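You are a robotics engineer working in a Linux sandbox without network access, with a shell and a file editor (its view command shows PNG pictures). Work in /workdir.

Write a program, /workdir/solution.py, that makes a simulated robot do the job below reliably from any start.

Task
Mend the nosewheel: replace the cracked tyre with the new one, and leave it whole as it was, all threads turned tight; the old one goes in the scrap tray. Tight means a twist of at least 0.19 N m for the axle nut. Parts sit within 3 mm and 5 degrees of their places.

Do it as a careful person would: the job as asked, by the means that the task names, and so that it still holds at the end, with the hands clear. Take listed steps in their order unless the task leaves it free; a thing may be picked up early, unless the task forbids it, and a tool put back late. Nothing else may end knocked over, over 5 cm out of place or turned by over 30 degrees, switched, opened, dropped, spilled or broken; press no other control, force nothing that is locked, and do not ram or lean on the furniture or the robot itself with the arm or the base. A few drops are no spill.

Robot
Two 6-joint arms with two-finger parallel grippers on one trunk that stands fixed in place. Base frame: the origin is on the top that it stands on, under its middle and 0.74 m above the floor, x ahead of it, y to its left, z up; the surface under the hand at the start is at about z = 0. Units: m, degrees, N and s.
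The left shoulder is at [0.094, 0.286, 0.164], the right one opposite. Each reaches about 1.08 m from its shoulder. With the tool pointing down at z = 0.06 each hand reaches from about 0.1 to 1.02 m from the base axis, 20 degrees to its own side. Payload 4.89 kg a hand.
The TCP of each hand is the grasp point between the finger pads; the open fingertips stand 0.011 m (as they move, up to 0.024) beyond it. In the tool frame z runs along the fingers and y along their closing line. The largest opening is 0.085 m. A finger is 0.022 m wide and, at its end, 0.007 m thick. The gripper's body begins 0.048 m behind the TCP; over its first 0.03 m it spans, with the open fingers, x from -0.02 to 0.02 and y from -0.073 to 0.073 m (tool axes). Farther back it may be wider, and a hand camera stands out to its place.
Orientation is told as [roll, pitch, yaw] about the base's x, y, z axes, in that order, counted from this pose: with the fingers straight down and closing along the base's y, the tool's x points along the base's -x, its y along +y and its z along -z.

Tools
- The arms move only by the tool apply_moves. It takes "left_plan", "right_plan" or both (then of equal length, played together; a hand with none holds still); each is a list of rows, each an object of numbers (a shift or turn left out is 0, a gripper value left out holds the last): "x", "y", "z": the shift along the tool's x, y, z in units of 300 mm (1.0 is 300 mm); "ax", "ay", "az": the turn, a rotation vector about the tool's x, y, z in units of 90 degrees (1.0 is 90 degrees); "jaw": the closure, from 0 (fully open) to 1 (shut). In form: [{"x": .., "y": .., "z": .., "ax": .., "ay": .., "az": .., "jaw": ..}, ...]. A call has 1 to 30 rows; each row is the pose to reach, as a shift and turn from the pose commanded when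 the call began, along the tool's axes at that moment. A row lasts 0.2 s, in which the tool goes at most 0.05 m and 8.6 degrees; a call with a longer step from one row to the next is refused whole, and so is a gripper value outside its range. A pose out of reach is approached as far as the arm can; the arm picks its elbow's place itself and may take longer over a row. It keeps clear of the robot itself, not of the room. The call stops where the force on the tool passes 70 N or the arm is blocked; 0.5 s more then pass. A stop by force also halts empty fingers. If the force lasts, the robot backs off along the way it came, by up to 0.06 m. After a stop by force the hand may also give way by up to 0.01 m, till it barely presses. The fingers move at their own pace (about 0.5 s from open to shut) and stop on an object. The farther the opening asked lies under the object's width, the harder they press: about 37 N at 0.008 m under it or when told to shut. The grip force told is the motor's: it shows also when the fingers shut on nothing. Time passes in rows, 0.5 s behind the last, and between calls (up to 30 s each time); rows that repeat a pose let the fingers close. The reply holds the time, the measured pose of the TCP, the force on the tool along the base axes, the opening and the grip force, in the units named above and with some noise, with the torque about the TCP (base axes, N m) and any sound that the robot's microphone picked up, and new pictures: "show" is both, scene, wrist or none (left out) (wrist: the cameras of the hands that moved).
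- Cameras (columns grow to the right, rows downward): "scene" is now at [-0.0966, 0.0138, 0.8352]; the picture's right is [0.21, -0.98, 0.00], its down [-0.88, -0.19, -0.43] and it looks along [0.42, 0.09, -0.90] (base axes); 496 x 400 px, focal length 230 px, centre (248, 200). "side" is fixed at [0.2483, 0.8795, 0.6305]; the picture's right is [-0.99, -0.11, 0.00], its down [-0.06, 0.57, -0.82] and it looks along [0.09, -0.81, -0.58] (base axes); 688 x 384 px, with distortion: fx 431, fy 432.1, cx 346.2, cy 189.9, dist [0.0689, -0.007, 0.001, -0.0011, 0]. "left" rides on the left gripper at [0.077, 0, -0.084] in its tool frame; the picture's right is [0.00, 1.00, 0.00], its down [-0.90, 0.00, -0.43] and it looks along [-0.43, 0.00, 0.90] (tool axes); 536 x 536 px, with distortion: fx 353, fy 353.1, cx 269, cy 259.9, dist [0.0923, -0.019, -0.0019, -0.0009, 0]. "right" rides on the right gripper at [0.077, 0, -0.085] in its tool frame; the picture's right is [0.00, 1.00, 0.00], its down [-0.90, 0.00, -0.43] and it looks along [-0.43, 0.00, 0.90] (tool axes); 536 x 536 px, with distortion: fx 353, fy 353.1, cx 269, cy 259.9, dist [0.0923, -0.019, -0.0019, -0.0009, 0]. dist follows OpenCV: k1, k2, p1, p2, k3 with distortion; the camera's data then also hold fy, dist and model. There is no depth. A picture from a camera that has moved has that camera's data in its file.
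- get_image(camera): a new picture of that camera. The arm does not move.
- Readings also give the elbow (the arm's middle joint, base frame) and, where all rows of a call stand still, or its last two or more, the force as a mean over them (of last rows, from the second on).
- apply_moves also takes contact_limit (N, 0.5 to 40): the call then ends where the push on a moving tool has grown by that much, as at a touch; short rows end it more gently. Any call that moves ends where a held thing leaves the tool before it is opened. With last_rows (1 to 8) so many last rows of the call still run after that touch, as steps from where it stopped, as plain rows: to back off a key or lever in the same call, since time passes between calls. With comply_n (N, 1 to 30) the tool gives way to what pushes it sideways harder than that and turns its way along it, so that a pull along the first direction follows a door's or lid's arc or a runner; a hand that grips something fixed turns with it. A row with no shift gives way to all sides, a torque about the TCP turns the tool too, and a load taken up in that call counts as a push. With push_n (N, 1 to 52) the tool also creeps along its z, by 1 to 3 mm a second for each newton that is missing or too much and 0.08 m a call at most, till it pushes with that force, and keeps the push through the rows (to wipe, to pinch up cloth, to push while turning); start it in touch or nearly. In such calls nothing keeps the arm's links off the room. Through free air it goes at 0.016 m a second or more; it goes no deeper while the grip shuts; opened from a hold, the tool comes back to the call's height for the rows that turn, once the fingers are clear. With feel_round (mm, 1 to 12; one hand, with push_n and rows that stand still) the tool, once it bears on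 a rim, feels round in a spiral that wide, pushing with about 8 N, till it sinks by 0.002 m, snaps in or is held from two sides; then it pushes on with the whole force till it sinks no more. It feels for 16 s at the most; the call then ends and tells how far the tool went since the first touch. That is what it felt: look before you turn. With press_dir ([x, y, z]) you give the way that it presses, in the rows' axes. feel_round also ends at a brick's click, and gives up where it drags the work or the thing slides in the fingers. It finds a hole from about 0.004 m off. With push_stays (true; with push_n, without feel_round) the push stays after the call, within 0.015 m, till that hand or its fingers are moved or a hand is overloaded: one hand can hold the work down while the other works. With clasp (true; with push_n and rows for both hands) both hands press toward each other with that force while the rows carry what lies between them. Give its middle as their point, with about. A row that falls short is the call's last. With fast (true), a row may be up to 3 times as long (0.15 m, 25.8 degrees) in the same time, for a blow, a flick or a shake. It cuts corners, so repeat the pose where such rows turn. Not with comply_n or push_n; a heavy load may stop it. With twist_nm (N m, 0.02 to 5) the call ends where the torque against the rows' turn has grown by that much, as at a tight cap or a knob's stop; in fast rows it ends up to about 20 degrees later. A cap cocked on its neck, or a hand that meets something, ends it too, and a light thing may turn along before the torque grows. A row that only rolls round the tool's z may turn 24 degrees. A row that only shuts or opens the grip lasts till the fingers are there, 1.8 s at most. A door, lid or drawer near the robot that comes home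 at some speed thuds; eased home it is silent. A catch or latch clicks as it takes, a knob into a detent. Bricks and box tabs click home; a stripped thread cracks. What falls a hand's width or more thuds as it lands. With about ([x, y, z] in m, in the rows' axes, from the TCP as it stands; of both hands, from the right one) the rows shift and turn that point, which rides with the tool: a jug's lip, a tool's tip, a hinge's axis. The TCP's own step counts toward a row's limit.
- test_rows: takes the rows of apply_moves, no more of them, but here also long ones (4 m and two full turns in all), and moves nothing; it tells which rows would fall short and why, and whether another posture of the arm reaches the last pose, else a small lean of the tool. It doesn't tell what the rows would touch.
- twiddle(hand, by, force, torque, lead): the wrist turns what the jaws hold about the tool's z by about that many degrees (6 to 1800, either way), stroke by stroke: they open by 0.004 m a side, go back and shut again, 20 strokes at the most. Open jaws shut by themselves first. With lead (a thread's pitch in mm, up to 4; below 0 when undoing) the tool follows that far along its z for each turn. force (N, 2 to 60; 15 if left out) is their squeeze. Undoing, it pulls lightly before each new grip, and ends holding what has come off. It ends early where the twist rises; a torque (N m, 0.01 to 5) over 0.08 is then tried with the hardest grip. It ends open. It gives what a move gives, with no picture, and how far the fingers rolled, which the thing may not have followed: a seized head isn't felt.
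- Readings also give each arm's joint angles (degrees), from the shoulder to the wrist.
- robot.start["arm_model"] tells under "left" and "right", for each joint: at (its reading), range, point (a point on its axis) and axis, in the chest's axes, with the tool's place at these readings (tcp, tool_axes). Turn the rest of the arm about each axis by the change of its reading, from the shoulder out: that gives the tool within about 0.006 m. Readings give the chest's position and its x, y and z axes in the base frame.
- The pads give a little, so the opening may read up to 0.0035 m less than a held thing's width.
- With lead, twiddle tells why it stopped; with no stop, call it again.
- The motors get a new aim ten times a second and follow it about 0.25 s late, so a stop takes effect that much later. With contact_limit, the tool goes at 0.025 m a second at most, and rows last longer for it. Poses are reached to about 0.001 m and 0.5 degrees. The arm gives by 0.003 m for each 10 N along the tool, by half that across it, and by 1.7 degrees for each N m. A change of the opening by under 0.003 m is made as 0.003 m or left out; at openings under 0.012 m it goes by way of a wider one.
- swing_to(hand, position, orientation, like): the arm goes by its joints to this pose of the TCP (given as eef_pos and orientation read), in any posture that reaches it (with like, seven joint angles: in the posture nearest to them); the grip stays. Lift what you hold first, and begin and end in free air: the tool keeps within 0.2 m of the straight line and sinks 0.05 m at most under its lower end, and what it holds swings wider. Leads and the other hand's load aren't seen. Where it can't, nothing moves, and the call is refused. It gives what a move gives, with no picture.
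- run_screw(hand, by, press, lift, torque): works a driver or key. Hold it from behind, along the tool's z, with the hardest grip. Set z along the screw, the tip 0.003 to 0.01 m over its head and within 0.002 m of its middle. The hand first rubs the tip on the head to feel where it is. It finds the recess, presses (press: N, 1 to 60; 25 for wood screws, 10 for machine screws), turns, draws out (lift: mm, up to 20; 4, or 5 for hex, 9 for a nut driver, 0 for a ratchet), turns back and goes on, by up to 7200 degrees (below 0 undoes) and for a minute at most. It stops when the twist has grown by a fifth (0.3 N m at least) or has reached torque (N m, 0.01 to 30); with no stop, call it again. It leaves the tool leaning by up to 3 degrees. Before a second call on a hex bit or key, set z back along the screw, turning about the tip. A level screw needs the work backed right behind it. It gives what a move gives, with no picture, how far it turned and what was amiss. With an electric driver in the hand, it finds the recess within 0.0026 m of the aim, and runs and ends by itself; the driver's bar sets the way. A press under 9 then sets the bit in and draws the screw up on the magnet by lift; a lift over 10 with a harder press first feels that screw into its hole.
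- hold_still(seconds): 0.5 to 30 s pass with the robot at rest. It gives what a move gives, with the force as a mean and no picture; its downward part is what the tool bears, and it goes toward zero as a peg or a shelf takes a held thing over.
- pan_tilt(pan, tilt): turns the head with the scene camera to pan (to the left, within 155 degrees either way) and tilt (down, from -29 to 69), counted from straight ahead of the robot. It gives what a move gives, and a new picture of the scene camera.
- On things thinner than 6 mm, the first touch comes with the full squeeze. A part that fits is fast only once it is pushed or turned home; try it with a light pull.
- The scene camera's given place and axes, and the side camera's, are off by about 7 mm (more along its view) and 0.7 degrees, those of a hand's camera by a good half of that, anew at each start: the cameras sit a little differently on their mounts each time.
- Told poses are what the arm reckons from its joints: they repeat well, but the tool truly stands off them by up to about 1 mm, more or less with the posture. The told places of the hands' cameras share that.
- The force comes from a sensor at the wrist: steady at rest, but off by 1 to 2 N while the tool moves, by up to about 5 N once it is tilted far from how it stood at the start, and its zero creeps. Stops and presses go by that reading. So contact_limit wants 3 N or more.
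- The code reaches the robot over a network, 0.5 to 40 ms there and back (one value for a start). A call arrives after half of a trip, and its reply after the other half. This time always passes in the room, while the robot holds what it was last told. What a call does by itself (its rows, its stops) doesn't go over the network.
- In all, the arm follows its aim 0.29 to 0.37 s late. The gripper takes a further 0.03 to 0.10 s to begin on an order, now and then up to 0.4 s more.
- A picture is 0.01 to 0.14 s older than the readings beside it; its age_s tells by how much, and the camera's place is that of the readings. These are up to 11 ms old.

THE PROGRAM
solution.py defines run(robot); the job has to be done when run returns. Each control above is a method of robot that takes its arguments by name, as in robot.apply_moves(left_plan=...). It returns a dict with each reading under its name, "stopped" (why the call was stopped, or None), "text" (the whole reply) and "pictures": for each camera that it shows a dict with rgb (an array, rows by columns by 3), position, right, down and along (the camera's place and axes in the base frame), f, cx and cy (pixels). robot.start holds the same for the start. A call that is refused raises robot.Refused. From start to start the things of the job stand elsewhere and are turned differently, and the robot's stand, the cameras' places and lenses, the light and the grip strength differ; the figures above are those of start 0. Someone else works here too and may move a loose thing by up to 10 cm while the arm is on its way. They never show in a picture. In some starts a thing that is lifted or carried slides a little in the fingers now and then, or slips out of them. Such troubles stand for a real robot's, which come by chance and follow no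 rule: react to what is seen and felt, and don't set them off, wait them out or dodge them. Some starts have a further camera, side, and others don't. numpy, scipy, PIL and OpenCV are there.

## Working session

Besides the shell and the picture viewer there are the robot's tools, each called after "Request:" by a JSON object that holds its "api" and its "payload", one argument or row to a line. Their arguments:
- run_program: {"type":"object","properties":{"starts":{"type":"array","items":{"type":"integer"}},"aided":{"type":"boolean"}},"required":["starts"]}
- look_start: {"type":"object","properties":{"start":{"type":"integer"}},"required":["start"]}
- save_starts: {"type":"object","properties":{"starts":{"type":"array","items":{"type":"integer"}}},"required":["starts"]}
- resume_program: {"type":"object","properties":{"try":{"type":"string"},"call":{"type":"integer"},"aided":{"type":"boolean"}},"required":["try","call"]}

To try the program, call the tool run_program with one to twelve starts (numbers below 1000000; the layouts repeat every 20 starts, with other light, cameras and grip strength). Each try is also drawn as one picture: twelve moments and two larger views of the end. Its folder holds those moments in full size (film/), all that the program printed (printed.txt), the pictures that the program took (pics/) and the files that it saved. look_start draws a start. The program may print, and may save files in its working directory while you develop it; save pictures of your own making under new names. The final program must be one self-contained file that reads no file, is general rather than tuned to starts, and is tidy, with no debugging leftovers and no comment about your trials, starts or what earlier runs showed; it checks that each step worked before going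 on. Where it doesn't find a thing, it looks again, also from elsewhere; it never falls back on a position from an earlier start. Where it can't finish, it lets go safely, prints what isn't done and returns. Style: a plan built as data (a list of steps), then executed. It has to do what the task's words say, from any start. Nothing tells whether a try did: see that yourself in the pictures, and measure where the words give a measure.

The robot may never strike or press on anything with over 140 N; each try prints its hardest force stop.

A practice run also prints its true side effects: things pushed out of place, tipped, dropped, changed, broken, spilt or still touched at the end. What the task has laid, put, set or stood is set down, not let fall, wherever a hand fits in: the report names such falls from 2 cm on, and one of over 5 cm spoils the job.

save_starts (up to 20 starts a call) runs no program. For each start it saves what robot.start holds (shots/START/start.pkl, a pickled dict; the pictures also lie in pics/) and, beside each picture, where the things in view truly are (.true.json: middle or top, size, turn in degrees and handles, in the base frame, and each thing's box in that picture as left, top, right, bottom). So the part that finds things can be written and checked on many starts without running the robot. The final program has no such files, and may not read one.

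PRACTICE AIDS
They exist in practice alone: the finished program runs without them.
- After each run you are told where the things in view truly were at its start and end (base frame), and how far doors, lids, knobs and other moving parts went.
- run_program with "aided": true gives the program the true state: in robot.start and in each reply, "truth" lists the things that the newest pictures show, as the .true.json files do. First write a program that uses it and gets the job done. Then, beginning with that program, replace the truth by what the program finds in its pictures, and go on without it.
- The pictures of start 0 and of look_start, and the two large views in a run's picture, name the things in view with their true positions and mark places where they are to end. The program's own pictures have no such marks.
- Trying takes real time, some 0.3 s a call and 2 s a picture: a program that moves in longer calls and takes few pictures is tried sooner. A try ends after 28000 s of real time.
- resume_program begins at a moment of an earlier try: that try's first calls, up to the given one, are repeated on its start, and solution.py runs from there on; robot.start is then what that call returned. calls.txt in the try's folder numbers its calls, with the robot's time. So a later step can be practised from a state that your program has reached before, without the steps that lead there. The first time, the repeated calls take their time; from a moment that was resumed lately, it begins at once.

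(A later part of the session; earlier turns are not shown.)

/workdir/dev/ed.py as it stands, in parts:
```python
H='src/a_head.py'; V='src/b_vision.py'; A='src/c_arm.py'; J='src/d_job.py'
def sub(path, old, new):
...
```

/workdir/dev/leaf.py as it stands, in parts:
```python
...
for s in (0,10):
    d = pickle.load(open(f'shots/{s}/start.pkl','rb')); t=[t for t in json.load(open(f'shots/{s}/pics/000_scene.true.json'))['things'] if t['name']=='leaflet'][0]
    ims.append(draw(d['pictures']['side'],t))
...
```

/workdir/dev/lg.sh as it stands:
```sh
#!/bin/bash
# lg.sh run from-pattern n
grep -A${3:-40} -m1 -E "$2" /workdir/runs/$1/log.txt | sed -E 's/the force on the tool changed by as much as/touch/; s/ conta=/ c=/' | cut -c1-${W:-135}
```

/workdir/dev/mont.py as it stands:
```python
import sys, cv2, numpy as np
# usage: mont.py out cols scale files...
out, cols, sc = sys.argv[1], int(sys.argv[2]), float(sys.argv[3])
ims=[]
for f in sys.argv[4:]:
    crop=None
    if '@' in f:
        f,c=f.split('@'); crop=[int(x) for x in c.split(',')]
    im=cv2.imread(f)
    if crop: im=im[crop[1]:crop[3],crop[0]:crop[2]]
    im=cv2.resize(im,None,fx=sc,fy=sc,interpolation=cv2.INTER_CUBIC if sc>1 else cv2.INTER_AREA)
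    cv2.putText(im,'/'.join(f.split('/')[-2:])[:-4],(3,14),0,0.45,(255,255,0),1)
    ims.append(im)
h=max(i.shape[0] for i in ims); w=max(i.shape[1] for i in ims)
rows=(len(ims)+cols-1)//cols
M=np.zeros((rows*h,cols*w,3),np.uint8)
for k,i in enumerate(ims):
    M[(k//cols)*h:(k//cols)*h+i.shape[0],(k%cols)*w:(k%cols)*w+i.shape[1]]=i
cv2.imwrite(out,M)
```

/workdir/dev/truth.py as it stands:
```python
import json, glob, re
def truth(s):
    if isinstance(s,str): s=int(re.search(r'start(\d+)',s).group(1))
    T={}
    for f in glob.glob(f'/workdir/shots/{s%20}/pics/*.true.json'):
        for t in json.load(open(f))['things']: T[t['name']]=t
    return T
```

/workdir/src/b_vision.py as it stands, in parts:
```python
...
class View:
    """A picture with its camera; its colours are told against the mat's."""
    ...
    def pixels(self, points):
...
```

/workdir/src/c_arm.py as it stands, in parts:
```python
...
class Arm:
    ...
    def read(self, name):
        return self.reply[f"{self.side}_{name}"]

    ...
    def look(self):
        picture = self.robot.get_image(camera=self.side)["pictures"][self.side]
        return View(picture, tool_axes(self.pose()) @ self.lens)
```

```bash
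cd /workdir && W=170 dev/lg.sh 019_start16 ">set_down  right 0.0040" 26; ls runs/019_start16/film; echo; dev/lg.sh 019_start15 ">set_down  right 0.0040" 8; echo; dev/lg.sh 019_start12 ">set_down  right 0.0040" 14;  echo; dev/lg.sh 019_start2 ">set_down  right 0.0040" 8
```

```text
>set_down  right 0.0040
   #222 r t283.1 p[176.8 -116.7 72.6] o[0.0 -0.2 179.5] F[-0.1 -0.5 -0.1] Mz0.02 w30.0 g0 c=6  
   #223 r t284.6 p[176.6 -116.9 53.6] o[0.0 -0.2 179.5] F[0.6 -0.3 -0.4] Mz0.01 w30.0 g0 c=6  
   #224 r t287.1 p[176.6 -116.8 42.3] o[0.0 -0.2 179.5] F[0.8 0.1 0.7] Mz0.02 w30.0 g0 c=3.5 STOP  touch  
   #225 r t288.2 p[176.5 -116.8 41.9] o[0.0 -0.2 179.5] F[-0.4 -0.4 -0.3] Mz0.01 w30.0 g0 c=3.5 STOP  touch  
   #226 r t289.3 p[176.6 -116.7 42.0] o[0.0 -0.1 179.5] F[-0.1 -0.5 0.4] Mz0.01 w14.0 g0   
   #227 r t290.5 p[176.4 -116.9 67.4] o[0.0 -0.1 179.5] F[0.2 -0.2 -0.2] Mz0.0 w14.0 g0   
   #228 r t291.8 p[176.1 -117.1 169.8] o[-0.1 -0.1 179.5] F[-0.1 0.0 -0.5] Mz0.0 w14.0 g0   
>locate_tray 
   #230 r t293.6 p[177.7 -104.9 198.3] o[0.2 -0.3 179.4] F[0.1 -0.4 0.2] Mz0.0 w14.0 g0  STOP  the arm was blocked (forearm on something ou the right forearm leant on som
!locate_tray stopped in row 3 (right hand): the arm was blocked (forearm on something outside); the commanded pose is now the measured one
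!scrap stopped in row 3 (right hand): the arm was blocked (forearm on something outside); the commanded pose is now the measured one
>free_hand 
   #231 r t294.5 p[177.6 -105.1 198.1] o[0.1 -0.3 179.4] F[-0.1 -0.6 0.2] Mz0.0 w14.0 g0   hardest press of base, trunk or arm so far: 49 N | stops so far: 1
   #232 r t295.7 p[177.7 -105.4 222.8] o[0.2 -0.4 179.4] F[0.3 -0.1 -0.2] Mz-0.02 w14.0 g0   the right forearm leant on something, up to 17 N | hardest press of base, tru
   #233 r t296.6 p[177.8 -105.4 223.0] o[0.2 -0.4 179.4] F[0.2 0.1 -0.5] Mz-0.02 w14.0 g0   the right forearm leant on something, up to 15 N | hardest press of base, trun
>scrap  cracked tyre
>locate_tray 
   #235 r t298.3 p[178.3 -93.9 232.1] o[0.5 -0.5 179.4] F[0.0 -0.3 0.1] Mz-0.01 w14.0 g0  STOP  the arm was blocked (forearm on something ou the right forearm leant on so
!locate_tray stopped in row 2 (right hand): the arm was blocked (forearm on something outside); the commanded pose is now the measured one
!scrap stopped in row 2 (right hand): the arm was blocked (forearm on something outside); the commanded pose is now the measured one
>free_hand 
   #236 r t299.1 p[178.3 -93.8 232.0] o[0.4 -0.6 179.4] F[0.2 0.0 0.1] Mz0.0 w14.0 g0   hardest press of base, trunk or arm so far: 62 N | stops so far: 2
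   #237 r t300.4 p[178.0 -94.2 257.1] o[0.4 -0.5 179.4] F[0.3 0.4 -0.6] Mz-0.01 w14.0 g0   hardest press of base, trunk or arm so far: 62 N | stops so far: 2
   #238 r t301.2 p[178.1 -94.1 256.9] o[0.4 -0.6 179.4] F[0.1 0.2 -0.6] Mz-0.02 w14.0 g0   hardest press of base, trunk or arm so far: 62 N | stops so far: 2
>scrap  cracked tyre
>locate_tray 
00_0s.png
01_16s.png
02_41s.png
03_61s.png
04_82s.png
05_102s.png
06_131s.png
07_157s.png
08_185s.png
09_220s.png
10_276s.png
11_318s.png

>set_down  right 0.0040
   #177 r t267.6 p[271.0 -170.8 73.1] o[0.0 -0.1 -169.5] F[0.2 0.0 -0.3] Mz0.02 w29.3 g0 c=6  
   #178 r t269.1 p[271.1 -170.9 54.0] o[0.0 -0.1 -169.5] F[0.1 0.2 -0.4] Mz0.0 w29.3 g0 c=6  
   #179 r t270.8 p[270.8 -170.7 49.7] o[0.0 -0.1 -169.5] F[0.3 0.2 0.4] Mz0.01 w29.3 g0 c=3.5 STOP  touch  
   #180 r t271.9 p[270.8 -170.7 49.7] o[0.0 -0.1 -169.5] F[0.5 0.4 0.1] Mz0.01 w29.3 g0 c=3.5 STOP  touch  
   #181 r t273.1 p[270.9 -170.7 74.3] o[0.0 -0.1 -169.5] F[-0.1 0.0 -1.3] Mz-0.01 w29.3 g0   
   #182 r t274.4 p[270.8 -170.9 169.5] o[0.0 0.0 -169.5] F[0.3 0.0 -1.7] Mz0.01 w29.3 g0   
!set_down something lies where the cracked tyre was to go
!scrap something lies where the cracked tyre was to go

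>set_down  right 0.0040
   #221 r t295.6 p[175.9 -222.1 73.9] o[0.1 8.0 -35.2] F[0.1 -0.4 -0.2] Mz0.02 w28.1 g0 c=6  
   #222 r t296.9 p[175.6 -222.3 59.7] o[0.1 8.0 -35.2] F[-0.1 -0.3 0.0] Mz0.03 w28.1 g0 c=6  
   #223 r t300.4 p[176.0 -222.1 43.5] o[0.0 7.9 -35.3] F[-1.3 0.3 2.3] Mz0.0 w28.1 g0 c=3.5  right hand out of reach, approached as far
!set_down a pose was out of reach
!scrap a pose was out of reach
>free_hand 
   #224 PIC 16 tyre[141 267 14]t0 outer rim[294 105 14]t0 axle spacer[239 235 5]t0 axle nut[250 165 5]t0 axle cap[235 65 8]t0 cracked t
   #225 r t301.7 p[175.9 -222.4 68.0] o[0.1 8.0 -35.2] F[0.1 -0.2 -1.1] Mz-0.02 w28.1 g0   
   #226 r t303.0 p[176.1 -222.4 169.2] o[0.2 7.9 -35.2] F[-0.6 -0.4 -0.9] Mz0.0 w28.1 g0   
>lay_aside  right
   #228 r t305.1 p[239.8 -19.7 169.5] o[0.0 0.3 -41.9] F[-0.5 -0.6 -0.7] Mz0.02 w28.1 g0   
>set_down  right 0.0000
   #229 r t309.8 p[240.1 -19.8 72.9] o[0.0 0.3 -41.9] F[-0.8 -0.5 -0.3] Mz0.02 w28.1 g0 c=6  
   #230 r t311.4 p[239.7 -19.9 49.1] o[0.0 0.3 -41.9] F[-0.2 -0.2 0.0] Mz0.03 w28.1 g0 c=6  

>set_down  right 0.0040
   #205 r t266.7 p[273.3 -368.3 74.2] o[0.2 7.9 65.0] F[-0.3 2.3 0.8] Mz0.06 w30.0 g0 c=6  
   #206 r t267.9 p[273.1 -368.1 59.2] o[0.3 7.9 65.0] F[0.0 1.2 0.9] Mz0.03 w30.0 g0 c=6  
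   #207 r t271.2 p[273.5 -367.8 42.0] o[0.3 7.9 65.0] F[-0.6 0.5 0.4] Mz0.02 w30.0 g0 c=3.5 STOP  touch  
   #208 r t272.4 p[273.6 -367.8 41.3] o[0.2 7.9 65.0] F[-0.6 0.6 0.8] Mz0.03 w30.0 g0 c=3.5 STOP  touch  
   #209 r t273.4 p[273.6 -367.8 41.3] o[0.2 7.9 65.0] F[-0.8 0.5 0.6] Mz0.03 w14.0 g0   
   #210 r t274.7 p[273.4 -367.9 65.8] o[0.2 7.9 65.0] F[0.0 1.5 1.4] Mz0.01 w14.0 g0   
   #211 r t275.9 p[272.9 -367.5 170.1] o[0.1 7.8 65.0] F[-0.7 1.8 0.4] Mz0.02 w14.0 g0   
>locate_tray 
```

View /workdir/runs/019_start16/film.png

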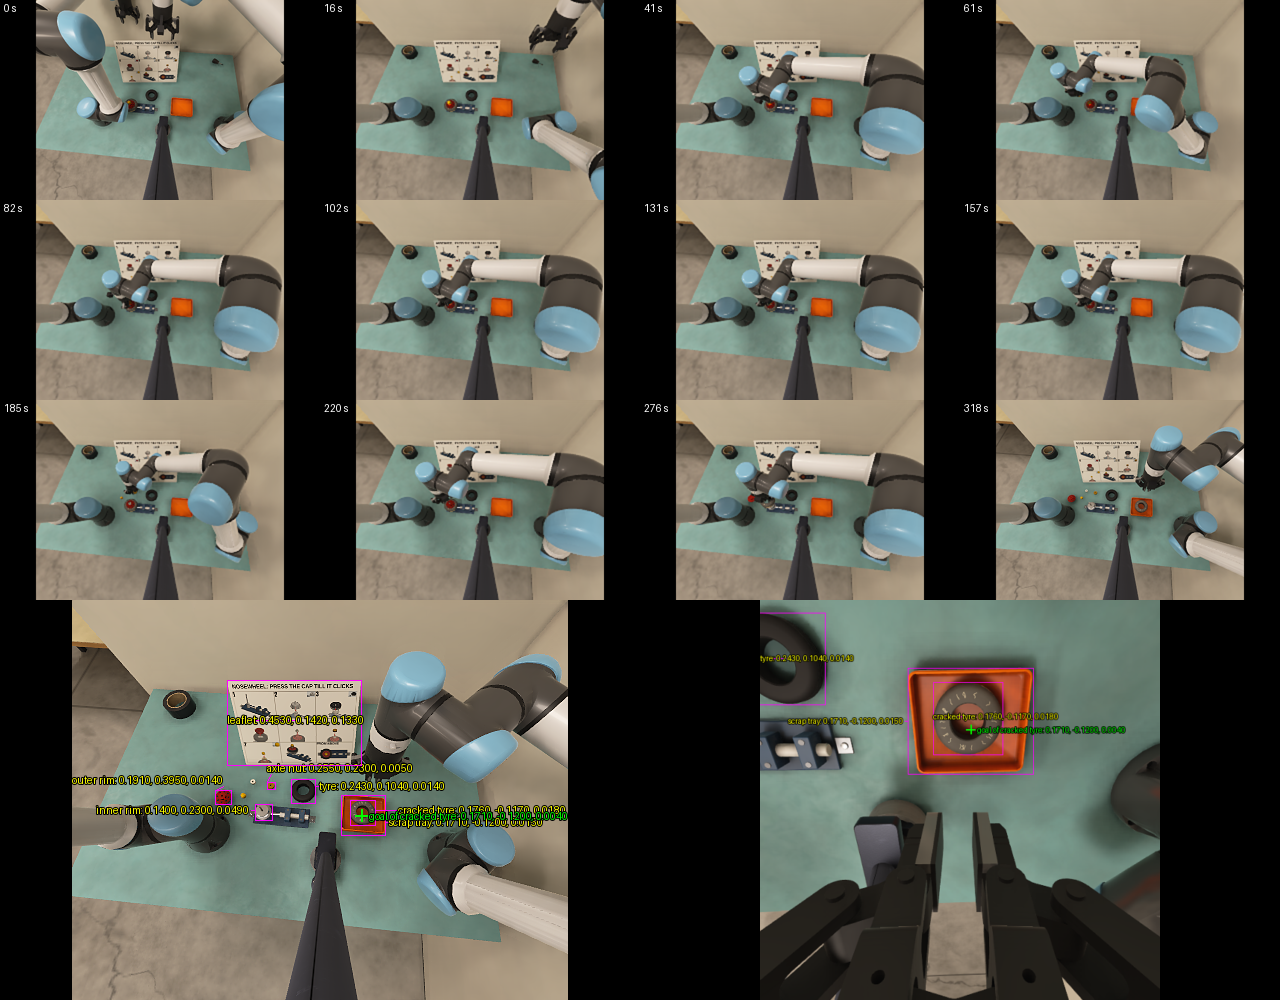

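```bash
cd /workdir && cat > /tmp/w.py <<'EOF'
import sys,pickle; sys.path.insert(0,'dev')
from truth import truth
exec(open('src/a_head.py').read()+open('src/b_vision.py').read())
ims=[]
for s in (16,3,2,0,12,7):
    st=pickle.load(open(f'shots/{s}/start.pkl','rb')); v=View(st['pictures']['scene'])
    xs=np.arange(1.1,-0.5,-0.005); ys=np.arange(1.1,-1.1,-0.005)
    P=np.dstack(list(np.meshgrid(xs,ys,indexing='ij'))+[np.zeros((len(xs),len(ys)))])
    im=cv2.remap(np.ascontiguousarray(st['pictures']['scene']['rgb'][:,:,::-1]),np.float32(v.pixels(P)),None,cv2.INTER_LINEAR)
    for y in np.arange(-1,1.01,0.2):
        c=int((1.1-y)/0.005); cv2.line(im,(c,0),(c,400),(0,0,255) if abs(y)<.01 else (200,200,0),1); cv2.putText(im,f'{y:.1f}',(c-14,315),0,0.35,(0,255,255))
    for x in np.arange(-.4,1.01,0.2):
        r=int((1.1-x)/0.005); cv2.line(im,(0,r),(500,r),(0,0,255) if abs(x)<.01 else (200,200,0),1); cv2.putText(im,f'{x:.1f}',(0,r),0,0.35,(0,255,255))
    cv2.putText(im,f"{s} {truth(s)['outer rim']['centre'][:2]}",(40,14),0,0.5,(0,0,255)); ims.append(im)
cv2.imwrite('m1.png',np.vstack([np.hstack(ims[:3]),np.hstack(ims[3:])]))
EOF
python3 /tmp/w.py; grep -m3 "leant" runs/019_start16/log.txt | cut -c150-400; grep -l -E "leant|hardest press" runs/01[89]*/log.txt
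```

```text
 forearm leant on something, up to 55 N | hardest press of base, trunk or arm so far: 49 N | stops so far: 1
st press of base, trunk or arm so far: 49 N | stops so far: 1
t press of base, trunk or arm so far: 49 N | stops so far: 1
runs/019_start16/log.txt
```

View /workdir/m1.png

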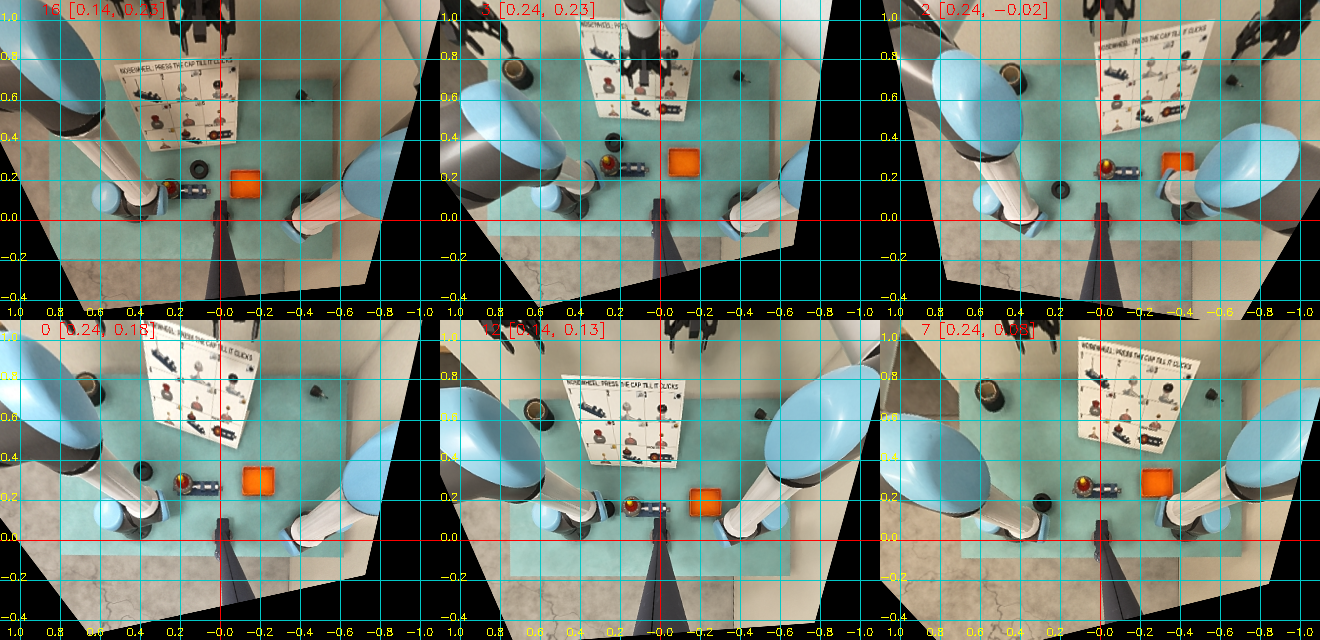

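```bash
cd /workdir && grep -o -E "PIC [0-9]+|cracked tyre\[[^]]*\]t[0-9]+|^>(take_off|pick_up|set_down|lay_aside).*|^!scrap" runs/019_start15/log.txt | paste -sd' ' | sed 's/cracked tyre//g' | cut -c500-1500; echo; grep -B8 -A12 "left the tool" -m1 runs/019_start2/log.txt | cut -c1-230; echo;  grep -B12 -A30 "did not close" -m1 runs/019_start18/log.txt | grep -E "PIC|^[<>!]" | cut -c1-230
```

```text
set_down  right 0.0040 !scrap PIC 11 [271 -171 138]t0 >lay_aside  right >set_down  right 0.0000 PIC 12 [375 325 138]t0 >lay_aside  right >set_down  right 0.0000 PIC 13 [405 300 14]t0 PIC 14 [405 300 14]t0 >pick_up  right  PIC 15 [405 300 14]t0 PIC 16 [404 300 147]t0 PIC 17 [269 -169 146]t0 >set_down  right 0.0040 PIC 18 [270 -170 18]t0 >pick_up  right new tyre PIC 19 [270 -170 18]t0 PIC 20 [270 -170 18]t0 >pick_up  right outer rim PIC 21 [270 -170 18]t0 >pick_up  right spacer PIC 22 [270 -170 18]t0 >pick_up  right nut PIC 23 [270 -170 18]t0 >pick_up  right cap PIC 24 [270 -170 18]t0

<examine [270.1 94.3]
<locate [270.1 94.3]
>seize  right outer rim [270.1 94.3] 0.0000
   #246 r t318.1 p[269.8 93.9 169.8] o[0.1 -0.2 53.9] F[0.4 2.4 1.1] Mz-0.01 w42.4 g0   
   #247 r t322.7 p[270.2 94.2 72.1] o[0.1 -0.1 54.0] F[0.0 1.5 0.8] Mz0.0 w42.4 g0 conta=7  
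   #248 r t324.6 p[270.1 94.3 42.7] o[0.1 -0.1 54.0] F[0.5 1.5 0.7] Mz0.01 w42.4 g0 conta=7  
   #249 r t326.2 p[270.1 94.2 42.7] o[0.1 -0.1 54.0] F[0.3 1.0 1.3] Mz0.01 w25.2 g44   
   #250 r t327.5 p[270.1 94.2 68.0] o[0.1 -0.1 54.0] F[-1.0 1.7 -0.6] Mz0.01 w25.2 g44   
   #251 r t328.6 p[270.3 94.2 170.6] o[0.1 -0.2 54.0] F[-0.2 1.8 0.7] Mz-0.01 w0.0 g32  STOP  the held thing left the tool; the commanded  
!pick_up stopped in row 3 (right hand): the held thing left the tool; the commanded pose is now the measured one
!fetch stopped in row 3 (right hand): the held thing left the tool; the commanded pose is now the measured one
!fit stopped in row 3 (right hand): the held thing left the tool; the commanded pose is now the measured one
>free_hand 
   #252 r t329.9 p[270.3 94.2 170.3] o[0.1 -0.1 54.0] F[-0.4 2.1 0.8] Mz0.0 w42.4 g0   
   #253 r t331.1 p[270.0 94.2 195.5] o[0.1 -0.1 54.0] F[-0.4 1.7 0.4] Mz0.0 w42.4 g0   
   #254 r t331.9 p[270.1 94.2 195.3] o[0.1 -0.1 54.0] F[-0.4 1.5 0.4] Mz0.0 w42.4 g0   
>fit  outer rim
>fetch  outer rim
>foot_on_axle  outer rim
>feel_top  outer rim
   #256 r t333.6 p[240.4 -20.7 170.1] o[0.2 0.1 48.0] F[-0.5 2.1 0.6] Mz0.0 w11.6 g0   

   #295 PIC 16 tyre[190 80 57]t0 outer rim[190 80 71]t0 axle spacer[190 80 89]t0 axle nut[305 80 5]t0 axle cap[286 15 8]t0 cracked tyre[221 -269 18]t0
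>spot   nut [304.9 79.7] 0.1600
<spot ([304.7 79.8])
>fit_outline  nut [304.7 79.8] 0.0000
<fit_outline [304.6 79.8]
<examine [304.6 79.8]
<locate [304.6 79.8]
>seize  right nut [304.6 79.8] 0.0000
!seize the fingers did not close on the nut
!pick_up the fingers did not close on the nut
!fetch the fingers did not close on the nut
!fit the fingers did not close on the nut
>free_hand 
>fit  nut
>fetch  nut
>foot_on_axle  nut
>feel_top  nut
<feel_top -0.0073
>pick_up  right nut
>locate  right nut
>examine  right nut [304.6 79.8]
   #313 PIC 17 tyre[190 80 57]t0 outer rim[190 80 71]t0 axle spacer[190 80 89]t0 axle nut[343 127 5]t0 axle cap[286 15 8]t0 cracked tyre[221 -269 18]t0 scrap tray[220 -266 15]t0
>spot   nut [304.6 79.8] 0.1600
<spot ([342.1 126.8])
   #317 PIC 18 tyre[190 80 57]t0 outer rim[190 80 71]t0 axle nut[343 127 5]t0 axle cap[286 15 8]t0 cracked tyre[221 -269 18]t0
>spot   nut [342.1 126.8] 0.1600
<spot ([342.6 127.3])
>fit_outline  nut [342.6 127.3] 0.0000
<fit_outline [342.8 126.8]
```

```bash
cd /workdir && for s in 10 17; do echo == $s; dev/lg.sh 019_start$s ">fit  new" 400 | grep -v "test right" | head -n 16;  grep "test right" runs/019_start$s/log.txt | sed -E 's/.*\(row [0-9]+: //' | cut -c1-60| sort | uniq -c | sort -rn | head -5; done; tail -n 5 runs/019_start17/log.txt | cut -c1-260; python3 dev/mont.py m1.png 2 1 runs/019_start{10,17}/film/11*.png
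```

```text
== 10
>fit  new tyre
>fetch  new tyre
>foot_on_axle  new tyre
>pick_up  right new tyre
>locate  right new tyre
>examine  right new tyre [474.0 286.0]
   #189 r t285.0 p[455.8 334.6 170.0] o[0.2 -0.1 110.2] F[-0.5 -1.1 0.5] Mz0.0 w14.0 g0   
   #190 PIC 12 tyre[477 290 14]t0 outer rim[155 265 14]t0 axle nut[225 295 5]t0 axle cap[350 216 8]t0 cracked tyre[271 -171 18]t0
>spot   new tyre [474.0 286.0] 0.1600
<spot ([482.0 292.0])
>fit_outline  new tyre [482.0 292.0] 0.0000
<fit_outline [478.0 290.9]
<examine [478.0 290.9]
<locate [478.0 290.9]
>seize  right new tyre [478.0 290.9] 0.0000
!seize there is no clear way to go
== 17
>fit  new tyre
>fetch  new tyre
>foot_on_axle  new tyre
>pick_up  right new tyre
>locate  right new tyre
>examine  right new tyre [210.0 450.0]
   #197 r t286.7 p[180.8 405.9 169.9] o[0.2 0.0 -123.4] F[0.5 -0.1 -0.2] Mz0.01 w14.4 g0   
   #198 PIC 12 inner rim[240 230 49]t0 tyre[214 463 14]t0 outer rim[284 340 14]t0 axle spacer[209 340 5]t0 axle nut[355 211 5]t0 axle c
>spot   new tyre [210.0 450.0] 0.1600
<spot ([214.0 458.0])
>fit_outline  new tyre [214.0 458.0] 0.0000
<fit_outline [215.7 462.6]
<examine [215.7 462.6]
<locate [215.7 462.6]
>seize  right new tyre [215.7 462.6] 0.0000
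!seize there is no clear way to go
     12 the arm would meet the robot's body; short by 0.004 m and 0.
      5 the arm would meet the robot's body; short by 0.01 m and 6.0
      5 the arm would meet the robot's body; short by 0.003 m 
      5 the arm would meet the robot's body; short by 0.001 m a
      5 the arm would meet the robot's body; short by 0.00
!free_hand a pose was out of reach
>free_hand 
   #409 r t338.3 p[186.8 419.4 253.5] o[0.1 0.0 -123.8] F[0.5 -0.7 -0.7] Mz0.0 w14.4 g0   
   #410 r t339.2 p[186.8 419.3 253.5] o[0.1 0.0 -123.8] F[0.4 -0.6 -0.5] Mz0.0 w14.4 g0   right hand out of reach, approached as far as the arm can: row 1 (row 1: the arm would meet the robot's body; short by 0.008 m and 0.0 degrees)
!free_hand a pose was out of reach
```

```bash
cd /workdir && grep -n -E "PIC (9|10|11|12|16) " runs/019_start15/log.txt | cut -c1-20,100-260; W=120 dev/lg.sh 019_start15 ">take_off  cracked" 11; dev/lg.sh 019_start15 ">set_down  right 0.0040" 40 | tail -n 30 | cut -c1-110; ls runs/019_start15/pics | grep right.png | tr '\n' ' '; grep -A25 "left the tool" -m1 runs/019_start2/log.txt | tail -n 2 | cut -c1-100;  grep -A60 "left the tool" -m1 runs/019_start2/log.txt | grep -m2 PIC | cut -c1-200
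```

```text
239:   #173 PIC 9 in 275 5]t0 axle nut[335 245 5]t0 axle cap[355 181 8]t0 cracked tyre[240 180 137]t0 scrap tray[270 -170 15]t0
241:   #176 PIC 10 t 8]t0 cracked tyre[270 -171 137]t0 scrap tray[270 -170 15]t0
252:   #183 PIC 11 t 8]t0 cracked tyre[271 -171 138]t0 scrap tray[270 -170 15]t0
268:   #194 PIC 12 i5 275 5]t0 axle nut[335 245 5]t0 axle cap[355 181 8]t0 cracked tyre[375 325 138]t0
311:   #223 PIC 16 t245 5]t0 axle cap[355 181 8]t0 cracked tyre[404 300 147]t0
>take_off  cracked tyre 0.0430
>seize  right cracked tyre [240.0 179.5] 0.0420
   #168 r t249.6 p[239.4 179.7 170.1] o[0.1 0.0 -164.1] F[-0.1 -0.7 -0.7] Mz0.01 w13.9 g0   
   #169 r t254.1 p[239.5 179.7 80.8] o[0.0 0.0 -164.1] F[-0.4 -1.2 4.2] Mz0.05 w13.9 g0 c=7  
   #170 r t255.1 p[239.7 179.9 80.7] o[0.0 0.0 -164.1] F[-0.7 -1.1 4.6] Mz0.04 w30.7 g0   
   #171 r t256.8 p[239.7 179.6 96.7] o[0.0 0.0 -164.1] F[-0.1 0.0 -1.4] Mz0.0 w29.3 g0   
   #172 r t260.3 p[239.6 179.8 170.0] o[0.0 0.0 -164.1] F[-0.1 -0.1 -1.7] Mz-0.01 w29.3 g0 c=15  
   #173 PIC 9 inner rim[240 180 49]t0 tyre[274 384 14]t0 outer rim[324 95 14]t0 axle spacer[175 275 5]t0 axle nut[335 24
   #175 r t262.9 p[270.1 -170.7 169.6] o[-0.1 -0.2 -169.5] F[0.2 0.0 -0.8] Mz0.01 w29.3 g0   
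   #176 PIC 10 tyre[274 384 14]t0 outer rim[324 95 14]t0 axle nut[335 245 5]t0 axle cap[355 181 8]t0 cracked tyre[270 -1
>set_down  right 0.0040
   #177 r t267.6 p[271.0 -170.8 73.1] o[0.0 -0.1 -169.5] F[0.2 0.0 -0.3] Mz0.02 w29.3 g0 c=6  
   #184 r t275.7 p[271.0 -170.8 194.2] o[0.0 -0.1 -169.5] F[0.1 -0.1 -1.6] Mz0.01 w29.3 g0   
   #185 r t276.5 p[271.0 -170.8 194.0] o[0.0 -0.1 -169.5] F[0.0 -0.2 -1.5] Mz0.01 w29.3 g0   
>lay_aside  right
   #187 r t280.0 p[375.2 324.9 169.4] o[0.1 0.0 -167.5] F[0.1 -0.8 -0.8] Mz-0.01 w29.3 g0   
>set_down  right 0.0000
   #188 r t284.7 p[375.2 325.1 73.0] o[0.0 0.0 -167.5] F[-0.3 0.0 -0.3] Mz0.02 w29.3 g0 c=6  
   #189 r t286.3 p[375.3 325.0 48.9] o[0.0 0.1 -167.5] F[0.0 -0.2 -0.3] Mz0.03 w29.3 g0 c=6  
   #190 r t288.0 p[375.0 325.2 45.3] o[0.0 0.1 -167.5] F[0.4 0.5 0.3] Mz0.05 w29.3 g0 c=3.5 STOP  touch  
   #191 r t289.1 p[375.0 325.2 45.3] o[0.0 0.1 -167.5] F[0.2 0.5 0.6] Mz0.04 w29.3 g0 c=3.5 STOP  touch  
   #192 r t290.4 p[374.9 324.7 70.2] o[0.0 0.1 -167.5] F[0.1 0.0 -1.2] Mz0.0 w29.3 g0   
   #193 r t291.7 p[375.4 325.0 169.4] o[0.0 0.1 -167.5] F[0.1 0.3 -1.2] Mz0.01 w29.3 g0   
!set_down something lies where the cracked tyre was to go
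!lay_aside something lies where the cracked tyre was to go
!free_hand something lies where the cracked tyre was to go
>free_hand 
   #194 PIC 12 inner rim[240 180 49]t0 tyre[274 384 14]t0 outer rim[324 95 14]t0 axle spacer[175 275 5]t0 axle
   #195 r t293.0 p[375.4 325.1 194.6] o[0.0 0.1 -167.5] F[0.5 0.0 -1.4] Mz-0.01 w29.3 g0   
   #196 r t293.8 p[375.4 325.1 194.8] o[0.0 0.1 -167.5] F[0.5 -0.1 -1.2] Mz-0.01 w29.3 g0   
>lay_aside  right
   #198 r t295.1 p[405.2 299.5 170.0] o[0.1 -0.1 -170.1] F[0.0 0.1 -0.9] Mz0.01 w29.3 g0   
>set_down  right 0.0000
   #199 r t299.8 p[404.9 300.0 72.5] o[0.2 -0.1 -170.1] F[-0.2 -0.1 -0.3] Mz0.01 w29.3 g0 c=6  
   #200 r t301.4 p[405.0 299.8 49.2] o[0.2 -0.1 -170.1] F[0.1 0.0 -0.5] Mz0.03 w29.3 g0 c=6  
   #201 r t303.1 p[404.9 300.3 45.1] o[0.1 0.0 -170.1] F[-0.3 0.1 0.7] Mz0.04 w29.3 g0 c=3.5 STOP  touch  
   #202 r t304.3 p[404.9 300.4 45.0] o[0.1 0.0 -170.1] F[-0.2 0.0 0.8] Mz0.04 w29.3 g0 c=3.5 STOP  touch  
   #203 r t305.4 p[404.8 300.4 45.1] o[0.0 0.0 -170.1] F[0.0 -0.2 0.1] Mz0.03 w13.9 g0   
   #204 r t306.6 p[404.8 300.3 70.1] o[0.0 0.0 -170.1] F[0.2 -0.2 -0.7] Mz-0.02 w13.9 g0   
   #205 r t307.9 p[405.1 300.3 169.7] o[0.0 0.0 -170.1] F[0.1 -0.1 -0.8] Mz0.01 w13.9 g0   
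>scrap  cracked tyre
>locate_tray 
000_right.png 013_right.png 017_right.png 020_right.png 024_right.png 027_right.png 031_right.png 034_right.png 197_right.png 205_right.png 209_right.png 216_right.png 228_right.png 244_right.png 247_right.png 251_right.png 260_right.png 263_right.png 274_right.png 278_right.png 286_right.png 301_right.png 331_right.png 360_right.png 439_right.png <spot ([256.8 97.7])
   #267 r t345.6 p[295.8 153.2 169.6] o[0.1 0.0 55.2] F[0.2 2.1 0.6] Mz0.02 w11.6 g0   
   #264 PIC 16 tyre[241 -21 57]t0 outer rim[256 98 14]t0 axle spacer[334 46 5]t0 axle nut[195 85 5]t0 axle cap[355 -30 8]t0 cracked tyre[273 -368 18]t0
   #268 PIC 17 tyre[241 -21 57]t0 outer rim[256 98 14]t0 axle spacer[334 46 5]t0 axle nut[195 85 5]t0 axle cap[355 -30 8]t0 cracked tyre[273 -368 18]t0
```

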